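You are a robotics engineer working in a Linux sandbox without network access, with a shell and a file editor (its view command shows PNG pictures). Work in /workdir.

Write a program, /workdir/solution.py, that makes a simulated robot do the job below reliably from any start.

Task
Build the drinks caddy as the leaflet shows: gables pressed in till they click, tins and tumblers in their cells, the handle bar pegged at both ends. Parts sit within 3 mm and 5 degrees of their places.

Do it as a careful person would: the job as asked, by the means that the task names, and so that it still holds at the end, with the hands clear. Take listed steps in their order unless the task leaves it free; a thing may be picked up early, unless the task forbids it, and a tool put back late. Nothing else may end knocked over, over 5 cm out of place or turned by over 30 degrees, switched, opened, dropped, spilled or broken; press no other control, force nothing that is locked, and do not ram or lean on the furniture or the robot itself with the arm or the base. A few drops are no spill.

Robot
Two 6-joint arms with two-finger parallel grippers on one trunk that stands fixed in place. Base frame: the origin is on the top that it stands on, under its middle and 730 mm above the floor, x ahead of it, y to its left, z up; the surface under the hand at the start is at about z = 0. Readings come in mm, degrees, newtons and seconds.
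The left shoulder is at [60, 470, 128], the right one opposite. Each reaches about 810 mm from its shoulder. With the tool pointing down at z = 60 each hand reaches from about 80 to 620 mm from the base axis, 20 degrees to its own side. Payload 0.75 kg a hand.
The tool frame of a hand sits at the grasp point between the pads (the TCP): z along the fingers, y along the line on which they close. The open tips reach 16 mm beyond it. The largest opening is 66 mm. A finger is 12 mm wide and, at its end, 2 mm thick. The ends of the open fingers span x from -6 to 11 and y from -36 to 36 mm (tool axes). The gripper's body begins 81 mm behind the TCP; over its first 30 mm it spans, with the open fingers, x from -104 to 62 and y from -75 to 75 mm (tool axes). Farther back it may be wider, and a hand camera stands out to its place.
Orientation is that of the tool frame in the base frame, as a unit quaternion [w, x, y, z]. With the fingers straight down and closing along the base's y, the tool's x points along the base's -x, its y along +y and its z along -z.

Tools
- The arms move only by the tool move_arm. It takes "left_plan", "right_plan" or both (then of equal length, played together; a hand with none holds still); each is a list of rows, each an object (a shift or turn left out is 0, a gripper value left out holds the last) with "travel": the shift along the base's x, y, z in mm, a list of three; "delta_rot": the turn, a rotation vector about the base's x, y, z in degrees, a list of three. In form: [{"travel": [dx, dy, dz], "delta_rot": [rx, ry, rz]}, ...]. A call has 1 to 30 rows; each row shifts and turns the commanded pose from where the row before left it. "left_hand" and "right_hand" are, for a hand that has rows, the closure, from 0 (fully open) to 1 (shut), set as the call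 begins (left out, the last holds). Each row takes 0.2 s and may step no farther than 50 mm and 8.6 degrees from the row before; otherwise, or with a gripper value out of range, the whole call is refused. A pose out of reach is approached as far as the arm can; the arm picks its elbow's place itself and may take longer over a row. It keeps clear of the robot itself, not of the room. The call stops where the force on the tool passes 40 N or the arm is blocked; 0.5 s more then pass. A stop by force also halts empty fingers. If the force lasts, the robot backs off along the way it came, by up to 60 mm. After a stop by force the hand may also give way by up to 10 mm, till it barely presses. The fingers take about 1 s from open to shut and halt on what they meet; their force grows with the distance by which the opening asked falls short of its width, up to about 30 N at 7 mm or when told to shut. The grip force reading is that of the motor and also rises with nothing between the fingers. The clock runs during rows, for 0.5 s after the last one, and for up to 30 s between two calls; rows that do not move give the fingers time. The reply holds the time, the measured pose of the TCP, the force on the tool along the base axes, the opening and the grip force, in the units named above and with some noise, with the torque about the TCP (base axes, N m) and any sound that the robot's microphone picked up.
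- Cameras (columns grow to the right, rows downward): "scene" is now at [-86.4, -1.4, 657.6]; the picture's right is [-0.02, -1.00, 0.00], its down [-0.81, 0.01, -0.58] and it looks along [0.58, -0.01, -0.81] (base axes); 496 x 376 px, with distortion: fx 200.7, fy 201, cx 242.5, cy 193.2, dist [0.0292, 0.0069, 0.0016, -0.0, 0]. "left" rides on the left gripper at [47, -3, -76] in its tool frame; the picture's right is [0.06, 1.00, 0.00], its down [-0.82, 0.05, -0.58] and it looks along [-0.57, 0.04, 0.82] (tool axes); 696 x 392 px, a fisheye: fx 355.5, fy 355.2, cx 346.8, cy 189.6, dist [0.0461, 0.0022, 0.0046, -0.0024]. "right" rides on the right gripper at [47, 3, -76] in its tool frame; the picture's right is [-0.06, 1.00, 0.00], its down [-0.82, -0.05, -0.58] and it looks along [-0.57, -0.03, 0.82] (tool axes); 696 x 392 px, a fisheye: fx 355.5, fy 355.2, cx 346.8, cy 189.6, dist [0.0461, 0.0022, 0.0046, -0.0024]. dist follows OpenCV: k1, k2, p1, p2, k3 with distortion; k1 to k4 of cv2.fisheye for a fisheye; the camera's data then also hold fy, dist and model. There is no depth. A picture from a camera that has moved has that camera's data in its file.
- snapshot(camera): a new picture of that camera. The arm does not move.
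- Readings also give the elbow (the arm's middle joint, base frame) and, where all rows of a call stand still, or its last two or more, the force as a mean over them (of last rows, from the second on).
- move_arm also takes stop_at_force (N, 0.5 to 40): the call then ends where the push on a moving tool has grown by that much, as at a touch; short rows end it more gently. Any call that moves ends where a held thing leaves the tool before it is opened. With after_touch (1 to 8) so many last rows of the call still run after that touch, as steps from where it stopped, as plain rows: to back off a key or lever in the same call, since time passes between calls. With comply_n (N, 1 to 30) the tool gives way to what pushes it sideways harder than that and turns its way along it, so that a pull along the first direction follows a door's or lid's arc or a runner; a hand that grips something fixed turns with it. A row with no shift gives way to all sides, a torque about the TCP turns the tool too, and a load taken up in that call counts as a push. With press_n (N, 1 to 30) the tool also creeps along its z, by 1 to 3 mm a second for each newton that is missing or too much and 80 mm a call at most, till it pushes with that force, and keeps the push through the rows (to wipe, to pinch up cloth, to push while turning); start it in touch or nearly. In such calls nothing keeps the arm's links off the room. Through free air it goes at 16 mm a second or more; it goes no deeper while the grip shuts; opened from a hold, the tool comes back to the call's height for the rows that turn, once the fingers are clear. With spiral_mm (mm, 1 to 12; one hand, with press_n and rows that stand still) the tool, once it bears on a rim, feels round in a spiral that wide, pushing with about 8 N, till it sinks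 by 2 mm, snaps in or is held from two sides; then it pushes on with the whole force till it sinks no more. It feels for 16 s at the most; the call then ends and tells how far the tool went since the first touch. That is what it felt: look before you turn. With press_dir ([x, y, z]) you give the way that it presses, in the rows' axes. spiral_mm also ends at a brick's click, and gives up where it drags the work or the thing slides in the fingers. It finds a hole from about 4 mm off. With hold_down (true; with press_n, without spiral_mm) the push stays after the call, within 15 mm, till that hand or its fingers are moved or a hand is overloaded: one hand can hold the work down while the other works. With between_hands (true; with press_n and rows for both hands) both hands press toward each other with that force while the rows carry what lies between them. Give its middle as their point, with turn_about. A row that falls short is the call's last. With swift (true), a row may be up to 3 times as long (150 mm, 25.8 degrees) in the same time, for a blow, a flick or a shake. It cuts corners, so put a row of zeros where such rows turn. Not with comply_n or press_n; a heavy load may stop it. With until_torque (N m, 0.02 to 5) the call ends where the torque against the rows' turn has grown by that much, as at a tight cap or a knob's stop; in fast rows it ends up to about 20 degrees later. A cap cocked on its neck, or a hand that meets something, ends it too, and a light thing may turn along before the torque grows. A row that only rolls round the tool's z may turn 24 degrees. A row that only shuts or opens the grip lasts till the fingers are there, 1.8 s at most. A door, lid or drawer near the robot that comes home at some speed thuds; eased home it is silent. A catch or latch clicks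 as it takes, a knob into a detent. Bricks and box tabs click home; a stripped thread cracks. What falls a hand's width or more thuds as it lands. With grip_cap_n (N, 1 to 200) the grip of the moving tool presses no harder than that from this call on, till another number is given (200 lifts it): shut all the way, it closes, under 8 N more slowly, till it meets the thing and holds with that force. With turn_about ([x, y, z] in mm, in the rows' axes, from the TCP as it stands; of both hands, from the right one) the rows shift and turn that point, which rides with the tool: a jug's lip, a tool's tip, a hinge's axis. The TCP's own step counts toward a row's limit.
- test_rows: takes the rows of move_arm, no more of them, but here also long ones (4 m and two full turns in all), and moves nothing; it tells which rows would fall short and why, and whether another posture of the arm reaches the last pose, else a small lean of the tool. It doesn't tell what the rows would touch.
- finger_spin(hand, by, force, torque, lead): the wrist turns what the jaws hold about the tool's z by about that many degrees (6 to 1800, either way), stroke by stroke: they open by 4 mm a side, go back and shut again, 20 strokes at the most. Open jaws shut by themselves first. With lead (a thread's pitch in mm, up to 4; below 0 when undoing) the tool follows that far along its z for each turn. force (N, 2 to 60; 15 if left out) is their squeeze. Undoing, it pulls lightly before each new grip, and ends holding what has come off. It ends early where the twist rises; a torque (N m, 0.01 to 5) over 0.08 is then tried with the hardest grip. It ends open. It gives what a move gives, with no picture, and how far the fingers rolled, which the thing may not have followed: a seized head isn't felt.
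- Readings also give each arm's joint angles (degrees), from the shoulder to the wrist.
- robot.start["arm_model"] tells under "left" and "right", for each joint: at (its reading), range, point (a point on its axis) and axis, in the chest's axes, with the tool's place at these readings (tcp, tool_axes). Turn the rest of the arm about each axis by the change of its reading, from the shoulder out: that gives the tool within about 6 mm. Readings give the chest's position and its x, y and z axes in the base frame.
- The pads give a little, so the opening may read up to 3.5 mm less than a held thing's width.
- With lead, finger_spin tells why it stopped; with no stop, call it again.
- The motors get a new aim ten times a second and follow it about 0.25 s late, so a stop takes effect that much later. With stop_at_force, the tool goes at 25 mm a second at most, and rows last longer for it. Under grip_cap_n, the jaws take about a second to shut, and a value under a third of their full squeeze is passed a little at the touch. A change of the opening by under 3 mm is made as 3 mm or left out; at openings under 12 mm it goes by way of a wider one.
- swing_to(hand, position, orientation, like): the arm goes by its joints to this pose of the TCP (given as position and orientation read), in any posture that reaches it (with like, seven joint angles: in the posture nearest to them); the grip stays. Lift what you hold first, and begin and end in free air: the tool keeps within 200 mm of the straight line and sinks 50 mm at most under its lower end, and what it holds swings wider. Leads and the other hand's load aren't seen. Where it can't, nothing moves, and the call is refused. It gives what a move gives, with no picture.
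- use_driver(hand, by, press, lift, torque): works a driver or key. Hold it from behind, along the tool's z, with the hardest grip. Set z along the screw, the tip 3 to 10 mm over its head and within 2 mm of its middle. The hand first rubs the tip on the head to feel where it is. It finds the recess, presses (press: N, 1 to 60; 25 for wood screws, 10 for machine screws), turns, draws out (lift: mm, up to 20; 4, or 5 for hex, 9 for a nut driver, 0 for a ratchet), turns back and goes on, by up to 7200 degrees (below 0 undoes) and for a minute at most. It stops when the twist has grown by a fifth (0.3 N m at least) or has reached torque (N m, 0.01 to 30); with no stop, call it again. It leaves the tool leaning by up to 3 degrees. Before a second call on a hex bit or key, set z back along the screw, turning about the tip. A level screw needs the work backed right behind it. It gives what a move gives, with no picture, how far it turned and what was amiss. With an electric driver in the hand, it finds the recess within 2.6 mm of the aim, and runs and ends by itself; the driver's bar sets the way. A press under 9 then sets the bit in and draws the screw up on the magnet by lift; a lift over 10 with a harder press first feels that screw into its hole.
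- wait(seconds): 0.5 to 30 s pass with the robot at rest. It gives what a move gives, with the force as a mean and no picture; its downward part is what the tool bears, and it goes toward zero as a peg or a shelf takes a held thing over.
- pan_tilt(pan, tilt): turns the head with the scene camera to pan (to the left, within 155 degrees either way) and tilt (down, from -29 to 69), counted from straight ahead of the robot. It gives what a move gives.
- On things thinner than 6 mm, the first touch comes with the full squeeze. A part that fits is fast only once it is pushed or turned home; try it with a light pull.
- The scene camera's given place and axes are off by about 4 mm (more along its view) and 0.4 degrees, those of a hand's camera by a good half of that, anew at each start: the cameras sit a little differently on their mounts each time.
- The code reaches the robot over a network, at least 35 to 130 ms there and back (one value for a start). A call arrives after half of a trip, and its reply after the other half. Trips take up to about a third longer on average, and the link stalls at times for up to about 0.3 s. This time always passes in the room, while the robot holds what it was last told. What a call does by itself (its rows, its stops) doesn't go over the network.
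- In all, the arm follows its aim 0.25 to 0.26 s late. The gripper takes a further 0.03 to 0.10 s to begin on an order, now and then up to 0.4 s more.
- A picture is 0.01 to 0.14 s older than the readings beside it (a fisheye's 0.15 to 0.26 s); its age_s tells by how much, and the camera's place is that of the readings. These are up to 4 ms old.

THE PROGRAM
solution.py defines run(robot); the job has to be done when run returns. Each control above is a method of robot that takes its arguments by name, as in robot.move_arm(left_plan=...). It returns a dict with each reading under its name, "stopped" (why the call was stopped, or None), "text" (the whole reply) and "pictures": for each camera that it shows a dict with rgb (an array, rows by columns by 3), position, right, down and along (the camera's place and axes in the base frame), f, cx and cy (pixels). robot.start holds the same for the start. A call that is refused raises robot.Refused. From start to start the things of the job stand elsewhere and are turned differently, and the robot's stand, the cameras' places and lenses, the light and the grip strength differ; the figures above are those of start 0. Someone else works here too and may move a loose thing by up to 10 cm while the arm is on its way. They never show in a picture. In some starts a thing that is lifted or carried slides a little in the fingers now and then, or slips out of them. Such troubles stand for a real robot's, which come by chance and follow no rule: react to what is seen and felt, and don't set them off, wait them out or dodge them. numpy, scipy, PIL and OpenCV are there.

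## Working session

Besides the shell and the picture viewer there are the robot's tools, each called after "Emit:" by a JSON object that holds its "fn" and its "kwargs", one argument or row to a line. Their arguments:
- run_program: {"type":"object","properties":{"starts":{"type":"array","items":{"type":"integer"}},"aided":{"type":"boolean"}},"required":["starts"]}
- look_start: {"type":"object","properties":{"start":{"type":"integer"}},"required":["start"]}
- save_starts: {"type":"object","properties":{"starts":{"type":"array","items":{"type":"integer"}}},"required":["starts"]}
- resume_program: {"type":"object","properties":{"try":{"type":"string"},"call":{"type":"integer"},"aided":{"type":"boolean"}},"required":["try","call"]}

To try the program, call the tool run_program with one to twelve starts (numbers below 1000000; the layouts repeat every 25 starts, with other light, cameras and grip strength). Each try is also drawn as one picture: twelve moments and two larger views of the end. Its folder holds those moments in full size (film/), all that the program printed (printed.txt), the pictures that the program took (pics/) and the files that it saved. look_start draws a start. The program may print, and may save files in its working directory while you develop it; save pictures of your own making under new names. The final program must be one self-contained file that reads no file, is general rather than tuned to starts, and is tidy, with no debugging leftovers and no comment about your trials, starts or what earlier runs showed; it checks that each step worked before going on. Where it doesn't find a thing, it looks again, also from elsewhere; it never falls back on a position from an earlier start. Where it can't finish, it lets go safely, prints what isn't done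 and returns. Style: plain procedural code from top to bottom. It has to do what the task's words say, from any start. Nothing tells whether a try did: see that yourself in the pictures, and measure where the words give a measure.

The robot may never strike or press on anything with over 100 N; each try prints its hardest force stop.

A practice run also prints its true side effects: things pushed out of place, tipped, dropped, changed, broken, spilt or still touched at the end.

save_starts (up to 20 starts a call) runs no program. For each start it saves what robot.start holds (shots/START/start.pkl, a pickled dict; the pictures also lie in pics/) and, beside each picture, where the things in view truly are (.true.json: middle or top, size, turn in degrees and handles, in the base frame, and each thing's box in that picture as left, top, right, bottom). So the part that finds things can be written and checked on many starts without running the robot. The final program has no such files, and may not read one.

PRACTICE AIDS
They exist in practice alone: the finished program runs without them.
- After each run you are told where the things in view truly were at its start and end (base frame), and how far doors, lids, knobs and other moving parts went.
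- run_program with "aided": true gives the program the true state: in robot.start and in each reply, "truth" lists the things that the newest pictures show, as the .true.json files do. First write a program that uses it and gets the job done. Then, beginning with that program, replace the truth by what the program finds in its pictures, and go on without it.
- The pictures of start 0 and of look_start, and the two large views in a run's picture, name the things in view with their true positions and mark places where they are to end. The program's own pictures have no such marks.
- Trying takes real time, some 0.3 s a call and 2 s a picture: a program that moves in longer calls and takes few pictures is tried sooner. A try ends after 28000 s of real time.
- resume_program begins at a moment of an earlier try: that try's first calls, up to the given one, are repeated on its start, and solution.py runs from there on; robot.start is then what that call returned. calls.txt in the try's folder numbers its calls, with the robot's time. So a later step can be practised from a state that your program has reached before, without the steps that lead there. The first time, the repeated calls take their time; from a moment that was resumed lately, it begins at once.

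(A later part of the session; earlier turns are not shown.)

```bash
cd /workdir && wc -l src/*.py && cp -r src bak/src_ctx11 && cat src/k_job.py
```

```text
   169 src/a_base.py
   168 src/b_shapes.py
   383 src/c_vision.py
   377 src/d_motion.py
   195 src/e_looking.py
   107 src/f_finding.py
   479 src/g_planning.py
   330 src/h_measuring.py
   255 src/i_handling.py
   211 src/k_job.py
  2674 total


# ---------------------------------------------------------------- the job

MOST_TROUBLES = 12


def new_job(robot):
    job = Record(robot=robot, arms={hand: new_arm(hand, robot.start) for hand in HANDS}, bodies=[], margin=30.0,
                 gains={camera: [] for camera in HANDS + ("scene",)}, head_error=np.eye(4), stand=None, clicked=False,
                 calibration=np.zeros(39), seats=dict(SEATS), failed_picks=[], empty_spots=[],
                 heights=np.zeros((110, 180)), walls=np.array([700.0, 570, 900]))

    def add(kind, base=None, seat=None):
        job.bodies.append(Record(kind=kind, shape=SHAPES[kind], T=None, base=base, seat=seat, done=False,
                                 last_seen=None, came_from=None))
        return job.bodies[-1]

    job.floor = add("floor")
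    job.racks = [add("plate rack"), add("rail rack")]
    for kind, y in zip(("divider", "divider", "gable", "gable"), PLATE_SLOTS):
        add(kind, job.racks[0], pose([0, y, 21]))
    for kind, y in zip(("middle rail", "side rail", "side rail"), RAIL_SLOTS):
        add(kind, job.racks[1], pose([0, y, 10]))
    for kind in ("bar", "orange tin", "lemon tin", "berry tin", "tumbler", "tumbler", "tumbler", "peg", "peg"):
        add(kind)
    return job


def get_bearings(job):
    """Finds the parts with the head camera, maps the room and calibrates the arms."""
    job.head_error = np.eye(4)
    for body in job.bodies:
        body.T = None
    views = survey(job)
    if any(body.T is None for body in [job.floor] + job.racks):
        raise Trouble("the caddy's floor or a rack of its parts is not to be seen")
    map_room(job, views)
    calibrate(job)


def prepare(job):
    for tries_left in (3, 2, 1, 0):
        try:
            get_bearings(job)
            break
        except Trouble as trouble:
            if not tries_left:
                raise
            print(f"Trying again: {trouble}.")
    job.margin = 15
    search(job, parts_of(job, "peg"), peg_block(job), 4)


def peg_block(job):
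    rack = job.racks[1]
    return apply(rack.last_seen if rack.T is None else rack.T, [0, 50, 0])


def find_part(job, part):
    """Looks for a part where it was last, then with the head camera, then all round."""
    if part.last_seen is None:
        middle = peg_block(job) if part.kind == "peg" else job.floor.T[:3, 3]
    else:
        middle = apply(part.last_seen, (part.shape.low + part.shape.high) / 2)
        if look_closely(job, part, middle):
            return
    if part.kind == "peg":
        search(job, [part], middle, 4)
        search(job, [part], peg_block(job), 4)
    search(job, [part], middle, len(SEARCH_PATTERN), [] if part.kind == "peg" else survey(job))


def tick_off(job, part, seat):
    part.done, part.base, part.seat = True, job.floor, seat


def find_missing(job, kind):
    """Looks for the caddy if it is lost, and for a part of a kind if it is lost or no other is at hand."""
    if job.floor.T is None or any(part.T is None and part.base for part in parts_of(job, kind)):
        survey(job)
    if job.floor.T is None:
        raise Trouble("the caddy is not to be seen")
    for part in parts_of(job, kind):
        if part.T is None and not holder(job) and (part.last_seen is not None or not loose_parts(job, kind)):
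            find_part(job, part)
            for seat in open_seats(job, kind):
                if part.T is not None and is_seated(job, part, seat) and (kind != "gable" or job.clicked):
                    return tick_off(job, part, seat)
    if not loose_parts(job, kind):
        raise Trouble(f"no {kind} is to be found")


def choose_tin_side(job):
    """The empty caddy is the same both ways round; the tins get the row that is easier to reach."""
    stands = np.array([job.floor.T, job.floor.T @ pose(R=rz(180))])
    if np.argmin(sum(work_costs(job, kind, stands) for kind in CANS)):
        job.seats.update({kind: [pose(-seat[:3, 3]) for seat in job.seats[kind]] for kind in CANS})


def holder(job):
    return next((arm for arm in job.arms.values() if arm.holds), None)


def pick_up(job, kind):
    if kind in CANS and not any(can.done for can in parts_of(job, *CANS)):
        choose_tin_side(job)
    job.plan = next_transfer(job, kind)
    if kind == "peg" and (job.plan is None or job.plan.cost > 2.5 * HANDOVER_COST or job.failed_picks):
        for peg in [job.plan.part] if job.plan else loose_parts(job, kind):
            if sweeping := plan_sweep(job, peg):
                sweep_out(job, peg, sweeping)
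                find_missing(job, kind)
                job.plan = next_transfer(job, kind)
                break
    if job.plan is None:
        job.stand = None
        for part in loose_parts(job, kind):
            (distrust if kind == "peg" else lose)(job, part.base or part)
        raise Trouble(f"no arm can get at the {kind}")
    try:
        take(job, job.plan)
    except Trouble:
        if job.plan.part.T is not None and len(job.failed_picks) % 3 == 2:
            lose(job, job.plan.part.base or job.plan.part)
        raise


def get_ready(job, seat):
    """Has the held part change hands till it is held well for a seat; returns the arm and the seat, suitably turned."""
    for _ in range(5):
        arm = holder(job)
        part, place = arm.holds, place_choice(job, arm, arm.holds, seat, arm.grip)
        present = Record(cost=0, arm=arm, hold=arm.hold, family=None, number=None, grip=arm.grip, giver=None,
                         place=place.cost if arm.hold is HANDLING[part.kind].sets[0] else np.inf)
        chain = [present] if present.place < HANDOVER_COST + 25 else plan_holds(job, part, seat, present)
        if chain is None:
            break
        if len(chain) == 1:
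            return arm, seat @ place.turn
        hand_over(job, chain[1])
    job.stand = None
    raise Trouble(f"no arm can take the {part.kind} to its place")


def put_in(job, kind):
    """Puts one more part of a kind into the caddy, beginning with the one in hand if there is one."""
    shifted_since = job.stand is None or norm(gap(job.stand, job.floor.T)) > 25 and not holder(job)
    if shifted_since and group_of(job, job.floor)[1:]:
        move_caddy(job)
    if not holder(job):
        pick_up(job, kind)
    arm, seat = get_ready(job, job.plan.seat)
    part = arm.holds
    set_in(job, arm, seat)
    if kind == "peg":
        slide_bar(job, arm, seat, 0, HOLE_SPOT - (len(open_seats(job, kind)) > 1))
    tick_off(job, part, shifted(seat, gap(seat, inverse(job.floor.T) @ part.T)[:3] * [1, 0, 0]) if kind == "bar" else seat)
    let_go(job, arm, HANDLING[kind].retreat)
    views = [look(job, hand) for hand in [arm.hand] + [OTHER[arm.hand]] * (kind == "peg")]
    check_seats(job, [part] if kind in (*CANS, "bar", "peg") else [], views)


def review(job, *kinds):
    """Looks into the caddy from two sides and checks the parts of some kinds."""
    check_seats(job, parts_of(job, *kinds), look_twice(job, apply(job.floor.T, 70 * UP), (230, 280)))


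def build(job):
    """Puts the parts in, in the leaflet's order. After a trouble it goes on from where things are."""
    troubles = dict.fromkeys([*SEATS, None], 0)
    while True:
        kind = next_kind(job)
        try:
            if kind is None:
                return review(job, "peg")
            if holder(job) and troubles[kind] % 4 == 3:
                set_aside(job, holder(job))
            if kind == "bar" and not troubles[kind]:
                review(job, *CANS)
            find_missing(job, kind)
            if next_kind(job) == kind and loose_parts(job, kind):
                put_in(job, kind)
        except (Trouble, job.robot.Refused) as trouble:
            troubles[kind] += 1
            if troubles[kind] > MOST_TROUBLES:
                raise
            print(f"Trying again: {trouble}.")


def leave(job):
    """Lays down what the hands hold and takes them away."""
    for arm in job.arms.values():
        with contextlib.suppress(Trouble, job.robot.Refused):
            if arm.holds:
                set_aside(job, arm)
    for arm in job.arms.values():
        with contextlib.suppress(Trouble, job.robot.Refused):
            park(job, arm)


def run(robot):
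    job = new_job(robot)
    try:
        prepare(job)
        build(job)
        print("The caddy is built.")
    except (Trouble, robot.Refused) as trouble:
        left = [f"{len(open_seats(job, kind))} x {kind}" for kind in SEATS if open_seats(job, kind)]
        print(f"Giving up: {trouble}. Not done: {', '.join(left) or 'the last check'}.")
    leave(job)
```

```bash
cd /workdir && cat src/h_measuring.py
```

```text
# ---------------------------------------------------------------- measuring with the hand cameras

PLAY = {"divider": [0.3, 0.3, 0.3, 1.2, 0.2, 0.2], "gable": [0.3, 0.3, 0.3, 1, 0.2, 0.2],
        "middle rail": [0.3, 0.3, 0.3, 0.5, 0.2, 0.1], "side rail": [0.3, 0.3, 0.3, 0.5, 0.2, 0.1],
        "bar": [0.7, 0.3, 0.3, 1, 0.1, 0.1], "peg": [0.5, 0.5, 1, 1, 1, 0]}
CAN_PLAY, RACK_PLAY = [1, 1, 0.3, 0.2, 0.2, 0], [3, 0.5, 0.3, 1.5, 0.2, 0.4]
SEEN, FOUND = 0.25, 0.35


def group_freedoms(job, base, doubt):
    """How a thing on the table, and each part that it carries, may be off. The parts start from their seats."""
    group = group_of(job, base)
    put_group(job, base, base.T)
    swing = 1.5 * math.degrees(doubt / norm(base.shape.high - base.shape.low))
    rise, tilt = max(1, 0.3 * doubt), 2 if base.kind == "peg" else max(0.2, 0.04 * doubt)
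    if abs(wrap(lean(base.T), 90)) > 8:
        rise, tilt = doubt, swing
    middle = pose(apply(base.T, (base.shape.low + base.shape.high) / 2))
    whole = freedom([doubt, doubt, rise, tilt, tilt, swing * (lean(base.T) > 8 or base.kind not in CANS)], group, frame=middle)
    return [whole] + [freedom(PLAY.get(part.kind, CAN_PLAY) if part.done else RACK_PLAY, [part]) for part in group[1:]]


def reaches_for(views, T, doubt):
    """How many pixels to either side of its expected place an edge is looked for, round by round."""
    grain = min(norm(T[:3, 3] - view.T[:3, 3]) / view.focus[0] for view in views)
    return int(min(30, max(6, 2.5 * doubt / grain))), 4, 3


def refine(job, base, views, doubt, tries=0):
    """Fits a thing and what it carries to pictures. The second picture's camera may be off against the first."""
    views = [Record(**dict(vars(view), screens=[Record(**vars(screen)) for screen in view.screens])) for view in views]
    freedoms = group_freedoms(job, base, doubt)
    freedoms += [freedom([2, 2, 2, 0.4, 0.4, 0.4], views=[view], frame=base.T) for view in views[1:]]
    return fit_widely(views, group_of(job, base), placed_bodies(job), freedoms, reaches_for(views, base.T, doubt), tries)


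def note_seat(part):
    part.seat = inverse(part.base.T) @ part.T


def confirm(job, part, views, doubt):
    """Fits a thing to pictures, and looks round there unless it fits firmly. If it is not where it was, the step ends."""
    def worth(result):
        return support(result, *group) + 0.5 * result.firmness

    base, before = part.base or part, part.T
    group, result = group_of(job, base), refine(job, base, views, doubt, tries=10)
    if base.kind in STANDING and (result.firmness < FIRM or support(result, *group) < FOUND):
        base.last_seen = base.T
        found = find_standing(job, base, views[:1], before[:3, 3] - 220, before[:3, 3] + 220)
        if found and worth(found := refine(job, base, views, 3, tries=10)) > worth(result) + 0.05:
            result = found
        for body, T in zip(group, result.poses):
            body.T = T
    for lost in (base, part):
        if support(result, *group_of(job, lost)) < FOUND:
            distrust(job, lost)
            raise Trouble(f"the {lost.kind} is gone from its place")
    if part.base:
        note_seat(part)
    if norm(gap(before, part.T)[:3]) > 15:
        raise Trouble(f"the {part.kind} is not where it was")


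def check_caddy(job):
    """Makes sure with the head camera that the caddy stands about as it did."""
    before = job.floor.T
    result = refine(job, job.floor, [look(job, "scene")], 4)
    put_group(job, job.floor, before)
    if support(result, *group_of(job, job.floor)) < 0.45:
        lose(job, job.floor)
        raise Trouble("the caddy is not where it was")


def goal(job, part, seat):
    """Where a part is to end. A peg goes where the bar's hole is."""
    T, bar = job.floor.T @ seat, parts_of(job, "bar")[0]
    if part.kind != "peg":
        return T
    planned = apply(job.floor.T, [np.sign(seat[0, 3]) * HOLE_SPOT, 0, HOLE_HEIGHT])
    return shifted(T, min(apply(bar.T, [[-HOLE_SPOT, 0, 0], [HOLE_SPOT, 0, 0]]) - planned, key=norm))


def is_seated(job, part, seat):
    off = inverse(goal(job, part, seat)) @ part.T
    askew = 0 if HANDLING[part.kind].round else abs(wrap(heading(off[:3, 0]), 180))
    return norm(off[:3, 3] * [1, 1, 0.6]) < 2.5 and max(lean(off), askew) < 4.5


def shows_in_seat(job, part, views):
    """Measures a part that stands loose in the caddy; tells whether the pictures show it about there."""
    freedoms = [freedom(2.5 * np.array(PLAY.get(part.kind, CAN_PLAY)), [part])]
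    freedoms += [freedom([1, 1, 1, 0.3, 0.3, 0.3], views=[view], frame=job.floor.T) for view in views[1:]]
    result = fit_widely(views, group_of(job, job.floor), placed_bodies(job), freedoms, reaches_for(views, part.T, 3), 3)
    return support(result, part) > (0.5 if part.kind == "peg" else SEEN)


def check_seats(job, parts, views):
    """Checks that parts are in their seats, with a closer look where there is doubt. Any other is to be set in again."""
    def measure(parts, views):
        confirm(job, job.floor, views, 3)
        if parts_of(job, "bar")[0].done:
            measure_bar(job, views)
        return {id(part): shows_in_seat(job, part, views) for part in parts}

    shown = measure(parts, views)
    for part in [part for part in parts if not (shown[id(part)] and is_seated(job, part, part.seat))]:
        put_group(job, job.floor, job.floor.T)
        top = apply(part.T, (part.shape.high[2] - 15) * UP)
        if not measure([part], look_twice(job, top, (200, 250), part))[id(part)]:
            lose(job, part)
        elif not is_seated(job, part, part.seat):
            part.base, part.done = None, False
    for part in parts:
        if not part.done:
            raise Trouble(f"the {part.kind} is off its place")


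def hidden_share(eye, points, bodies):
    distances = np.linalg.norm(points - eye, axis=1)
    return (cast(bodies, eye, unit(points - eye))[0] < distances - 2).mean()


def telling_viewpoints(job, arm, part, places, choices, cost, avoided=(), screens=()):
    """Free viewpoints that are cheap and from which little is hidden of a part at some places, the best first."""
    points = np.vstack([apply(T, part.shape.marks[::1 + len(part.shape.marks) // 50]) for T in places])
    others = [body for body in placed_bodies(job) if body is not part] + list(screens)
    free = itertools.islice(free_viewpoints(job, arm, choices, cost, avoided), 40)
    return sorted(free, key=lambda choice: cost(choice) + 60 * hidden_share((choice.T @ arm.camera)[:3, 3], points, others))


def inspect(job, arm, part, near):
    """A slanting picture of a part, from a viewpoint near a posture of an arm or else from the other hand."""
    def cost(choice):
        slant = 0.7 if HANDLING[part.kind].round else abs(rz(choice.azimuth)[:, 0] @ part.T[:3, 1])
        steep = 15 * (abs(choice.dip - 57) > 10)
        return 0.3 * np.abs(choice.q - near).max() + 0.1 * choice.distance + 40 * abs(slant - 0.7) + steep

    def look_with(looker):
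        choices = viewpoints(job, looker, apply(part.T, part.shape.marks).mean(0), (35, 50, 65, 80), (210, 250, 300))
        return look_from(job, looker, telling_viewpoints(job, looker, part, [part.T], choices, cost))

    other = job.arms[OTHER[arm.hand]]
    try:
        return look_with(arm)
    except NoWay:
        if other.holds:
            raise
    near = other.q
    return look_with(other)


def watch(job, arm, seat):
    """A picture from the other hand, brought to where it sees the held part's way in from the side and is clear of the arm."""
    def cost(choice):
        across = abs(rz(choice.azimuth)[:, 0] @ tool(arm)[:3, 1])
        return 0.05 * effort(watcher, choice.q) + 0.15 * choice.distance + 50 * (1 - across) + 0.5 * abs(choice.dip - 35)

    watcher, part, rules = job.arms[OTHER[arm.hand]], arm.holds, HANDLING[arm.holds.kind]
    choices = viewpoints(job, watcher, apply(seat, rules.gates[-1] * rules.way), (20, 35, 50), (180, 220, 270, 330),
                         range(0, 360, 15))
    path = postures(arm, place_poses(part.kind, seat, arm.grip[None])[0, 0])
    avoided = [body for q in [(arm.q + path[0]) / 2, *path] for body in arm_bodies(arm, q)]
    try:
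        choices = telling_viewpoints(job, watcher, part, [seat @ rules.arrival, seat], choices, cost, avoided, arm_bodies(arm, path[0]))
        return look_from(job, watcher, choices, travel)
    except NoWay:
        park(job, watcher)
        return look(job, watcher.hand)


def slip_freedom(arm, doubt):
    """How a held part may have slid between the pads; a small one turns more easily."""
    ease = np.clip(150 / norm(arm.holds.shape.high - arm.holds.shape.low), 1, 3)
    return freedom([doubt, 0.3, doubt, 0.7 * ease, doubt * ease, 0.7], [arm.holds], frame=tool(arm) @ pose(PAD))


def measure_bar(job, views):
    """Measures how the bar lies in the gables' holes."""
    bar = parts_of(job, "bar")[0]
    fit_widely(views, [bar], placed_bodies(job), [freedom([2.5, 0.3, 0.3, 1, 0.1, 0.1], [bar])], (8, 4, 3), 6)
    bar.seat = shifted(bar.seat, gap(bar.seat, inverse(job.floor.T) @ bar.T)[:3] * [1, 0, 0])


def measure_hold(job, arm, doubt):
    """Measures the caddy and the held part against the hand that holds it, with both hand cameras."""
    part, group, views = arm.holds, group_of(job, job.floor), [look(job, arm.hand), look(job, OTHER[arm.hand])]
    caddy, before = job.floor.T, part.T
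    freedoms = [slip_freedom(arm, doubt), freedom([3, 3, 3, 0.5, 0.5, 0.5], views=views[1:], frame=caddy)]
    freedoms += group_freedoms(job, job.floor, doubt)
    result = fit_widely(views, group + [part], placed_bodies(job), freedoms, (int(4 + 3 * doubt), 4, 3))
    if support(result, *group) < FOUND:
        part.T = before
        put_group(job, job.floor, caddy)
        raise Trouble("the caddy does not show where it should")
    shown, likeliest = support(result, part), part.T
    if shown < (0.55 if part.kind == "peg" else FOUND):
        part.T = before
        wider = support(fit_widely(views, [part], placed_bodies(job), [slip_freedom(arm, 7)], (24, 6, 4, 3), 20), part)
        shown, part.T = (wider, part.T) if wider > shown + 0.1 else (shown, likeliest)
    if shown < SEEN:
        part.T = before
        raise Trouble(f"the {part.kind} does not show in the fingers")
    arm.grip = inverse(part.T) @ tool(arm)
    if part.kind == "peg":
        measure_bar(job, views)
    if norm(gap(before, part.T)[3:]) > 10:
        raise Trouble(f"the {part.kind} has turned in the fingers")


def measure_offer(job, giver, doubt):
    """Measures a held part against the hand that is to take it over."""
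    part, views = giver.holds, [look(job, OTHER[giver.hand]), look(job, giver.hand)]
    freedoms = [slip_freedom(giver, doubt), freedom([2, 2, 2, 0.5, 0.5, 0.5], [part], views[1:], tool(giver))]
    result = fit_widely(views, [part], placed_bodies(job), freedoms, (int(8 + 4 * doubt), 4, 3))
    giver.grip = inverse(part.T) @ tool(giver)
    return result


# ---------------------------------------------------------------- searching with the hand cameras

SEARCH_PATTERN = [np.zeros(3)] + [rz(angle)[:, 0] * radius for radius, angles in (
    (130, (0, 120, 240, 60, 180, 300)), (250, range(0, 360, 30))) for angle in angles]


def rest_poses(part):
    """The ways in which a part comes to rest on the table; a peg also rests in its rack."""
    turns = [np.eye(3), rx(86.7 if part.kind == "tumbler" else 90)] + [rx(180)] * HANDLING[part.kind].round
    poses = [pose(-(part.shape.corners @ R[2]).min() * UP, R) for R in turns]
    return poses + ([shifted(poses[0], 14 * UP), shifted(poses[1], 10 * UP)] if part.kind == "peg" else [])


def patches(job, view, part):
    """Spots on the table where a picture shows a patch that may be the part, and that nothing known explains."""
    image = colour_map(view, part.shape.colour, expected_sight(view, placed_bodies(job)))
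    mask = ndimage.binary_opening(image > 0.1, iterations=1 + 2 * view.fisheye)
    _, _, stats, middles = cv2.connectedComponentsWithStats(np.uint8(mask))
    rays = rays_through(view, middles)
    distances = (25 - view.T[2, 3]) / np.minimum(rays[:, 2], -0.2)
    spots = view.T[:3, 3] + rays * distances[:, None]
    sizes = stats[:, cv2.CC_STAT_AREA] * (distances / view.focus[0]) ** 2 / np.sort(part.shape.high - part.shape.low)[1:].prod()
    on_table = (spots[:, 0] > 0) & (spots[:, :2] @ WALL_WAYS.T < job.walls).all(1) & (rays[:, 2] < -0.3)
    return list(spots[1:][(on_table & (sizes > 0.08) & (sizes < 2))[1:]])


def look_down(job, spot, distances, part=None, away_from=None):
    """A picture of a spot from above, in which a part there shows; if another is given, from well apart from that one."""
    free = [arm for arm in job.arms.values() if not arm.holds]
    arm = job.arms[away_from.camera] if away_from else min(free, key=lambda arm: norm(spot - SHOULDER[arm.hand]))

    def cost(choice):
        apart = norm((choice.T @ arm.camera)[:3, 3] - away_from.T[:3, 3]) if away_from else 160
        return 0.1 * effort(arm, choice.q) + 0.3 * abs(apart - 160) + 0.5 * abs(choice.dip - (50 if part else 70))

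    choices = viewpoints(job, arm, spot, (45, 58, 70, 85), distances)
    return look_from(job, arm, telling_viewpoints(job, arm, part, [part.T], choices, cost) if part
                     else free_viewpoints(job, arm, choices, cost))


def look_twice(job, spot, distances, part=None):
    first = look_down(job, spot, distances, part)
    return [first, look_down(job, spot, distances + (distances[-1] + 50,), part, first)]


def measure_rack(job, views):
    """Measures the rack of the rails and pegs anew, if the pictures show it."""
    rack, before = job.racks[1], job.racks[1].T
    if support(refine(job, rack, views, 4), *group_of(job, rack)) < SEEN:
        put_group(job, rack, before)


def sunk_share(job, part):
    """How much of a part's core would lie in the table or in other things; what sticks out below it may be in a hole."""
    core = part.shape.marks[part.shape.marks[:, 2] > (0 if lean(part.T) < 12 else -np.inf)]
    points = apply(part.T, (core + core.mean(0)) / 2)
    depths = [depth_in(body.shape, apply(inverse(body.T), points)) for body in fixed_obstacles(job, [part])]
    return (np.min(depths + [above_ground(job, points)], axis=0) < -2).mean()


def find_in_views(job, part, views, spot):
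    """Looks for a part in pictures of a spot: lying anyhow, where it was before, or in a seat. Tells whether it is there."""
    radius = 25 + norm(part.shape.high - part.shape.low) / 2
    low, high = [*(spot[:2] - radius), 0], [*(spot[:2] + radius), 20 + radius]
    seats = open_seats(job, part.kind) if next_kind(job) == part.kind else []
    guesses = [part.came_from, part.last_seen] + [goal(job, part, seat) for seat in seats]
    if part.kind == "peg" and job.racks[1].T is not None:
        measure_rack(job, views)
        guesses += [job.racks[1].T @ pose([x, 50, 40]) for x in (-30, 30)]
    known, found = placed_bodies(job), []
    guesses = [T for T in guesses if T is not None and norm(T[:2, 3] - spot[:2]) < radius]
    guesses += [T @ rest for rest in rest_poses(part) for T, _ in hunt(views, [new_body(part.kind, rest)], low, high, known)]
    askew = [T for T, _ in hunt(views, [new_body(part.kind, np.eye(4))], low, high, known, resting=False, count=3)]
    part.base = None
    for number, part.T in enumerate(guesses + askew):
        refine(job, part, views, 4, tries=3)
        result = refine(job, part, views, 2)
        doubt = sunk_share(job, part) + 0.08 * (number >= len(guesses)) + 0.1 * misses_near(job, part.kind, part.T)
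        found.append((support(result, part) + 0.3 * result.firmness - doubt, part.T))
    best = max(found, key=lambda item: item[0], default=(0, None))
    part.T = best[1] if best[0] > 0.5 else None
    return part.T is not None


def look_closely(job, part, spot):
    """Looks for a part in two close pictures of a spot; tells whether it is there."""
    with contextlib.suppress(NoWay):
        views = look_twice(job, spot * [1, 1, 0] + 25 * UP, (210, 260) if part.kind == "peg" else (280, 330))
        return find_in_views(job, part, views, spot)
    return False


def search(job, parts, middle, looks, views=()):
    """Looks round a spot, ever farther out, and closely at each patch that may be one of some like parts."""
    def pictures():
        yield from views
        for step in SEARCH_PATTERN[:looks]:
            with contextlib.suppress(NoWay):
                yield look_down(job, (middle + step) * [1, 1, 0] + 20 * UP, (300, 360))

    missing, checked = [part for part in parts if part.T is None], []
    for view in pictures() if missing else ():
        for spot in sorted(patches(job, view, missing[0]), key=lambda spot: norm(spot - middle))[:4]:
            if all(norm(spot - other) > 25 for other in checked) and norm(spot - middle) < 150 + 15 * looks:
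                checked.append(spot)
                if look_closely(job, missing[0], spot):
                    checked[-1] = missing.pop(0).T[:3, 3]
            if not missing:
                return
```

```bash
cd /workdir && cat src/i_handling.py src/f_finding.py
```

```text
# ---------------------------------------------------------------- taking and handing over

def grasp(job, arm, part, hold, grip):
    """Goes the last stretch to a part, shuts the fingers on it and returns the grip as it has come out.

    Where that fails, they open and draw back."""
    set_opening(job, arm, hold.opening)
    target = part.T @ grip
    for back, pace in ((24, 12), (8, 8), (0, 4)):
        stopped = go(job, arm, target @ pose(-back * UP), pace)["stopped"]
        off = gap(np.eye(4), inverse(target) @ tool(arm))
        if stopped or off[2] + back < -4:
            back_off(job, arm, 50 - back)
            raise Trouble(f"the fingers met something on their way to the {part.kind}")
    set_opening(job, arm, 0)
    if abs(arm.opening - (hold.width - 1.5)) > 3.5:
        set_opening(job, arm, hold.opening)
        back_off(job, arm, 50)
        raise Trouble(f"the fingers did not get the {part.kind}")
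    return grip @ twist(off * [1, 0, 1, 0, 1, 0])


def seize(job, plan):
    """Looks at a part from the side and from before the grasp, and grasps it; returns the grip."""
    arm, part, grip = plan.arm, plan.part, plan.turn @ plan.grip
    first = inspect(job, arm, part, postures(arm, part.T @ grip))
    confirm(job, part, [first], 8)
    job.failed_picks.append(plan)
    reach(job, arm, part.T @ grip @ pose(-50 * UP))
    confirm(job, part, [look(job, arm.hand)] + [first] * (part.kind == "peg"), 2)
    if spare_of(postures(arm, pick_poses(part, grip[None])[0, 0])).min() < 1.5:
        raise Trouble(f"the {part.kind} is out of reach with this grip")
    grip = inverse(plan.turn) @ grasp(job, arm, part, plan.hold, grip)
    job.failed_picks.clear()
    return grip


def take(job, plan):
    arm, part = plan.arm, plan.part
    arm.grip, arm.holds, arm.hold = seize(job, plan), part, plan.hold
    part.base, part.done, part.came_from = None, False, part.T
    go(job, arm, shifted(tool(arm), 45 * UP), 10, free=False)


def let_go(job, arm, retreat):
    arm.holds = None
    set_opening(job, arm, arm.opening + 7)
    back_off(job, arm, retreat)


def hand_over(job, over):
    """Passes the held part to the other hand."""
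    giver, taker = over.giver.arm, over.arm
    part = giver.holds
    reach(job, giver, over.meeting.T @ giver.grip)
    giver.grip = inverse(over.turn) @ giver.grip
    carry(giver)
    travel(job, taker, part.T @ over.grip @ pose(-50 * UP), winding=True, **closure(taker, FULL_OPENING))
    for doubt in (4, 1.5):
        if support(measure_offer(job, giver, doubt), part) < SEEN:
            raise Trouble(f"the {part.kind} does not show in the fingers")
        go(job, taker, part.T @ over.grip @ pose(-40 * UP), 8, still=2)
    taker.grip, taker.holds, taker.hold = grasp(job, taker, part, over.hold, over.grip), part, over.hold
    let_go(job, giver, 90)


def sweep_out(job, peg, plan):
    """Pushes a peg that lies wedged in its rack out onto the table, with shut fingers."""
    rack = job.racks[1]
    views = [inspect(job, plan.arm, peg, postures(plan.arm, rack.T @ plan.poses[0]))]
    measure_rack(job, views)
    confirm(job, peg, views, 8)
    if not (plan := plan_sweep(job, peg)):
        return
    arm, (above, start, *_, end, away) = plan.arm, plan.poses
    reach(job, arm, rack.T @ above, **closure(arm, 0))
    measure_rack(job, [look(job, arm.hand)])
    go(job, arm, rack.T @ above, 8, still=3)
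    if go(job, arm, rack.T @ start, 6)["stopped"] or norm(gap(tool(arm), rack.T @ start)[:3]) > 4:
        go(job, arm, rack.T @ above, 10, free=False)
        raise Trouble("the fingers met something on their way into the rack")
    go(job, arm, rack.T @ end, 6, free=False)
    go(job, arm, shifted(tool(arm), gap(end, away)[:3]), 10, free=False)
    peg.T = rack.T @ pose([np.sign(end[0, 3]) * 125, 23, 0])
    lose(job, peg)


def set_aside(job, arm):
    """Lays the held part on a free spot of the table and lets go of it."""
    part, random = arm.holds, np.random.default_rng(6)
    as_held = pose(-(part.shape.corners @ part.T[2, :3]).min() * UP, part.T[:3, :3])
    spots = random.uniform([150, -450, -180], [550, 450, 180], (4000, 3))
    bodies, points = fixed_obstacles(job, [part]), hand_points(arm.opening + 8)
    choices = []
    for lying in (rest_poses(part)[part.kind not in (*CANS, "bar")], as_held):
        places = flat_poses(spots) @ pose(-12 * UP) @ lying @ random.choice(HANDLING[part.kind].turns, len(spots))
        outlines = places[:, None, :2, 3] + part.shape.marks[::5] @ np.swapaxes(places[:, :2, :3], -1, -2)
        roomy = sample(free_table(job, [part]), (outlines - CORNER)[..., ::-1] / FINE).min(1)
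        tools = places[np.argsort(-roomy)[:300]] @ arm.grip
        cost, row = best_row(job, arm, np.stack([pose(60 * UP) @ tools, tools, tools @ pose(-50 * UP)], 1), points, bodies)
        choices.append((cost + 100 * (lying is as_held), tools[row]))
    cost, target = min(choices, key=lambda choice: choice[0])
    if cost == np.inf:
        raise Trouble(f"there is no room to lay the {part.kind} down")
    reach(job, arm, shifted(target, 60 * UP))
    for height, pace in ((10, 10), (0, 4)):
        go(job, arm, shifted(target, height * UP), pace, free=False)
    let_go(job, arm, 50)


# ---------------------------------------------------------------- setting in

BAR_SHORT = 3.0


def offset(job, part, seat):
    """How far a part is short of its seat, and how far its leading end is off to the side."""
    way = HANDLING[part.kind].way
    T = inverse(goal(job, part, seat)) @ part.T
    end = -way * (-part.shape.corners @ way).max()
    off = apply(T, end) - end
    return off @ way, norm(off - (off @ way) * way)


def advance(job, arm, seat, short, pace, free=False):
    """Leads the held part along its way till it is that far short of its seat; tells by how much it stays behind."""
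    part = arm.holds
    go(job, arm, goal(job, part, seat) @ pose(short * HANDLING[part.kind].way) @ arm.grip, pace, free=free)
    return offset(job, part, seat)[0] - short


def arrive(job, arm, seat):
    """Brings the held part above the caddy and, if that stands as it did, before its seat; measures both there."""
    part, grip = arm.holds, arm.grip
    before = goal(job, part, seat) @ HANDLING[part.kind].arrival
    top = max(apply(body.T, body.shape.corners)[:, 2].max() for body in group_of(job, job.floor))
    level = (before @ grip)[2, 3] + top + 15 - apply(before, part.shape.corners)[:, 2].min()
    reach(job, arm, tool(arm, raised(arm, postures(arm, before @ grip), level)))
    check_caddy(job)
    confirm(job, job.floor, [watch(job, arm, job.floor.T @ seat), look(job, arm.hand)], 5)
    travel(job, arm, goal(job, part, seat) @ HANDLING[part.kind].arrival @ grip, winding=True)
    measure_hold(job, arm, 4)
    if norm(gap(grip, arm.grip)[:3]) > 6:
        raise Trouble(f"the {part.kind} has slid in the fingers")


def feel_round(job, arm):
    """Lets the held part, which bears on a rim, feel round for the opening, and measures where that has led."""
    send(job, arm, [], 10, press_n=6, spiral_mm=4, press_dir=[0, 0, -1])
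    lose_command(arm)
    measure_hold(job, arm, 7)
    measure_hold(job, arm, 2)


def pass_gate(job, arm, seat, gate):
    """Brings the held part through a narrow opening: it is measured before it, and drawn back where it meets the rim."""
    rules = HANDLING[arm.holds.kind]
    free, across = gate == rules.gates[0], np.cross(rules.way, [0, 1, 0])
    spiral = arm.holds.kind not in ("bar", "peg")
    for attempt in range(7):
        advance(job, arm, seat, gate + 8, 8, free and not attempt)
        measure_hold(job, arm, 1.5)
        aimed = seat @ pose((attempt > 1 + spiral) * turn(90 * attempt * rules.way) @ across)
        for beyond in (4.5, 2, 5, 2, 5, 2):
            advance(job, arm, aimed, gate + beyond, 3, free)
            if beyond == 2 and offset(job, arm.holds, aimed)[1] < rules.slack:
                break
        if advance(job, arm, aimed, gate - 6, 3) < 3.5:
            return
        if attempt % 2 and spiral:
            feel_round(job, arm)
            if offset(job, arm.holds, seat)[0] < gate - 3:
                return
    raise Trouble(f"the {arm.holds.kind} does not go in")


def press_down(job, arm, most):
    """Pushes the held part down ever harder, up to a force or till it clicks, and eases off."""
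    q = postures(arm, shifted(tool(arm), -UP))
    for force in range(5, most + 1, 5):
        if bear_on(job, arm, q, -force * UP)["stopped"] or job.clicked:
            break
    bear_on(job, arm, arm.q, 0 * UP)


def slide_bar(job, arm, seat, short, distance):
    """Slides the bar, by the held peg that is that far short of its seat, till that is at a distance from the middle."""
    bar, outward = parts_of(job, "bar")[0], np.sign(seat[0, 3]) * job.floor.T[:3, 0]
    advance(job, arm, seat, short, 4)
    before, T = arm.holds.T[:3, 3], goal(job, arm.holds, seat) @ pose(short * UP)
    go(job, arm, shifted(T, (distance - (T - job.floor.T)[:3, 3] @ outward) * outward) @ arm.grip, 2, free=False)
    bar.T = shifted(bar.T, (arm.holds.T[:3, 3] - before) @ outward * outward)
    note_seat(bar)


def bring_home(job, arm, seat):
    """Leads the held part the last stretch, and measures that it has got there. A gable has to click."""
    part = arm.holds
    end = BAR_SHORT if part.kind == "bar" else 0
    for attempt in range(4):
        if part.kind in CANS:
            advance(job, arm, seat, 7, 8, free=True)
            measure_hold(job, arm, 1.5)
            advance(job, arm, seat, 3, 3, free=True)
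        if part.kind == "peg" and abs(apply(inverse(job.floor.T), goal(job, part, seat)[:3, 3])[0]) < HOLE_SPOT + 0.5 + attempt:
            slide_bar(job, arm, seat, 16, HOLE_SPOT + 1.3 + 0.5 * attempt)
        advance(job, arm, seat, end or -1.5, 4)
        if part.kind == "gable" and not job.clicked:
            press_down(job, arm, 30)
        elif attempt and part.kind != "bar" and offset(job, part, seat)[0] > 1.2:
            press_down(job, arm, 10)
        if part.kind == "gable" and job.clicked:
            return
        measure_hold(job, arm, 1.5)
        short, aside = offset(job, part, seat)
        if part.kind != "gable" and max(abs(short - end), aside) < 1.6 + 0.3 * attempt:
            return
        advance(job, arm, seat, end + 5, 4)
    raise Trouble(f"the {part.kind} does not go home")


def set_in(job, arm, seat):
    """Leads the held part into its seat; where it does not go in, it is drawn out again."""
    rules = HANDLING[arm.holds.kind]
    job.clicked = False
    arrive(job, arm, seat)
    try:
        advance(job, arm, seat, rules.gates[0] + rules.hover - 4, 12, free=True)
        for gate in rules.gates:
            pass_gate(job, arm, seat, gate)
        bring_home(job, arm, seat)
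    except Trouble:
        if arm.holds and not job.clicked:
            advance(job, arm, seat, rules.gates[0] + rules.hover, 8)
        raise


def move_caddy(job):
    """Slides the caddy, by one of its boards, to where the rest of the job is clearly easier, if there is such a place."""
    job.stand, plan = job.floor.T, plan_drag(job)
    if plan:
        arm, other = plan.arm, job.arms[OTHER[plan.arm.hand]]
        park(job, other)
        seize(job, plan)
        hold = inverse(job.floor.T) @ tool(arm)
        try:
            park(job, other)
            follow(job, arm, drag_rows(job, arm, plan.way, hold), still=2, free=False)
        finally:
            job.stand = tool(arm) @ inverse(hold)
            put_group(job, job.floor, job.stand)
            let_go(job, arm, HANDLING[plan.part.kind].retreat)
        confirm(job, job.floor, [look(job, arm.hand)], 5)


# ---------------------------------------------------------------- finding things

STANDING = ("floor", "plate rack", "rail rack", "bar", "tumbler", *LIDS)
SEARCHED = (([60, -560], [680, 760]), ([60, -280], [680, 760]))


def map_room(job, views):
    """Finds the table's far edges, and how high any strange things on it may be.

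    The largest of those ahead is the leaflet, which leans back from its foot."""
    ground = np.stack(np.meshgrid(*map(np.arange, job.heights.shape), [0], indexing="ij"), -1)[:, :, 0] * CELL
    ground[..., :2] += CORNER
    column = ground[:, :, None] + np.arange(0, 330, 15)[:, None] * UP
    bare, odd = np.zeros((2,) + column.shape[:3], bool)
    for view in views:
        hidden = ndimage.binary_dilation(expected_sight(view, placed_bodies(job)).colours != "table", iterations=5)
        table = likeness(cv2.GaussianBlur(view.rgb, (0, 0), 1), "table") > 0.35
        pixels = project(view, column)
        shown = in_picture(view, pixels, 2) & ((column - view.T[:3, 3]) @ view.T[:3, 2] > 150)
        bare |= shown & (sample(np.float32(table), pixels) > 0.5)
        odd |= shown & (sample(np.float32(~table & ~hidden), pixels) > 0.5)
    top = ndimage.binary_opening(bare[..., 0], iterations=2)
    xs, ys = ground[top.sum(1) > 20, 0, 0], ground[0, top.sum(0) > 20, 1]
    job.walls = np.array([xs.max(initial=600), ys.max(initial=560), -ys.min(initial=-560)])
    strange = ndimage.binary_opening(odd[..., 0] & ~bare[..., 0], iterations=2)
    inside = (ground[..., 0] > 0) & (ground[..., :2] @ WALL_WAYS.T < job.walls - 20).all(-1)
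    labels, ahead = ndimage.label(strange & inside)[0], (ground[..., 0] > 450) & (np.abs(ground[..., 1]) < 400)
    leaflet = ahead & (labels == np.argmax(np.bincount(labels[ahead & (labels > 0)], minlength=1)))
    behind_foot = CELL * ndimage.maximum_filter1d(np.cumsum(leaflet, axis=0), 9, axis=1)
    slopes = np.where(leaflet, 1.5 * behind_foot, 50 + 1.5 * CELL * ndimage.distance_transform_edt(strange))
    heights = np.minimum(15 * np.cumprod(~bare, axis=2).sum(2), slopes)
    job.heights = ndimage.grey_dilation(heights * (strange & inside), size=3)


def rest_pose(body):
    return pose(-body.shape.low[2] * UP)


def put_group(job, body, T):
    """Sets a body to a pose; what it carries goes with it."""
    for part in group_of(job, body)[1:]:
        part.T = T @ part.seat
    body.T = T


def misses_near(job, kind, T):
    """How often a thing that was taken for a part of a kind has come to nothing about there."""
    return sum(other == kind and norm(T[:2, 3] - spot) < 25 for other, spot in job.empty_spots)


def distrust(job, body):
    job.empty_spots += [(body.kind, body.T[:2, 3])] * (body.kind in SEATS)
    lose(job, body)


def candidates(job, body, views, low, high, count=1):
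    """Poses and merits at which a loose thing, standing as it should, may be."""
    group = group_of(job, body)
    parts = [new_body(part.kind, rest_pose(body) @ (np.eye(4) if part is body else part.seat), TELLING.get(part.kind))
             for part in sorted(group, key=lambda part: part.shape.colour == "wood")]
    heights = apply(parts[0].T, parts[0].shape.corners)[:, 2]
    known = [other for other in placed_bodies(job) if not among(other, group)]
    found = hunt(views, parts, [*low[:2], heights.min()], [*high[:2], heights.max()], known, count=count)
    return [(T @ rest_pose(body), merit) for T, merit in found if not misses_near(job, body.kind, T)]


def mirrors_table(view, T):
    """Whether the side of a tumbler at that pose has the table's colour, as polished steel has."""
    side = T[:3, 3] + 20 * unit((view.T[:3, 3] - T[:3, 3]) * [1, 1, 0]) + np.arange(0, 50, 8)[:, None] * UP
    return likeness(sample(view.rgb, project(view, side)), "table").mean() > 0.5


def find_standing(job, body, views, low, high):
    """Looks in one picture after another for a loose thing that stands as it should; tells whether it was found."""
    group, best = group_of(job, body), (0.65, [None] * len(job.bodies))
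    for view in views:
        for T, merit in candidates(job, body, [view], low, high, count=4 if body.kind in LIDS else 8):
            if body is job.floor and body.last_seen is not None and norm(gap(T, body.last_seen)[3:]) > 90:
                T = T @ pose(R=rz(180))
            if merit > (0.1 if body.shape.colour == "wood" else 0.37) and (body.kind != "tumbler" or mirrors_table(view, T)):
                put_group(job, body, T)
                score = merit + support(refine(job, body, [view], 5), *group)
                best = max(best, (score, [part.T for part in group]), key=lambda item: item[0])
        if best[0] > 0.85:
            break
    for part, T in zip(group, best[1]):
        part.T = T
    return body.T is not None


def scene_view(job, pan, tilt=58):
    take_reading(job, job.robot.pan_tilt(pan=pan, tilt=tilt))
    take_reading(job, job.robot.wait(seconds=0.5))
    return look(job, "scene")


def survey(job):
    """Looks with the head camera for what stands on the table and is not yet known; returns the pictures."""
    for arm in job.arms.values():
        park(job, arm)
    views = [scene_view(job, pan) for pan in (40, -40, 0)][::-1]
    for body in job.bodies:
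        if body.T is None and body.base is None and body.kind in STANDING:
            find_standing(job, body, views, *SEARCHED[body.kind in LIDS])
    return views
```

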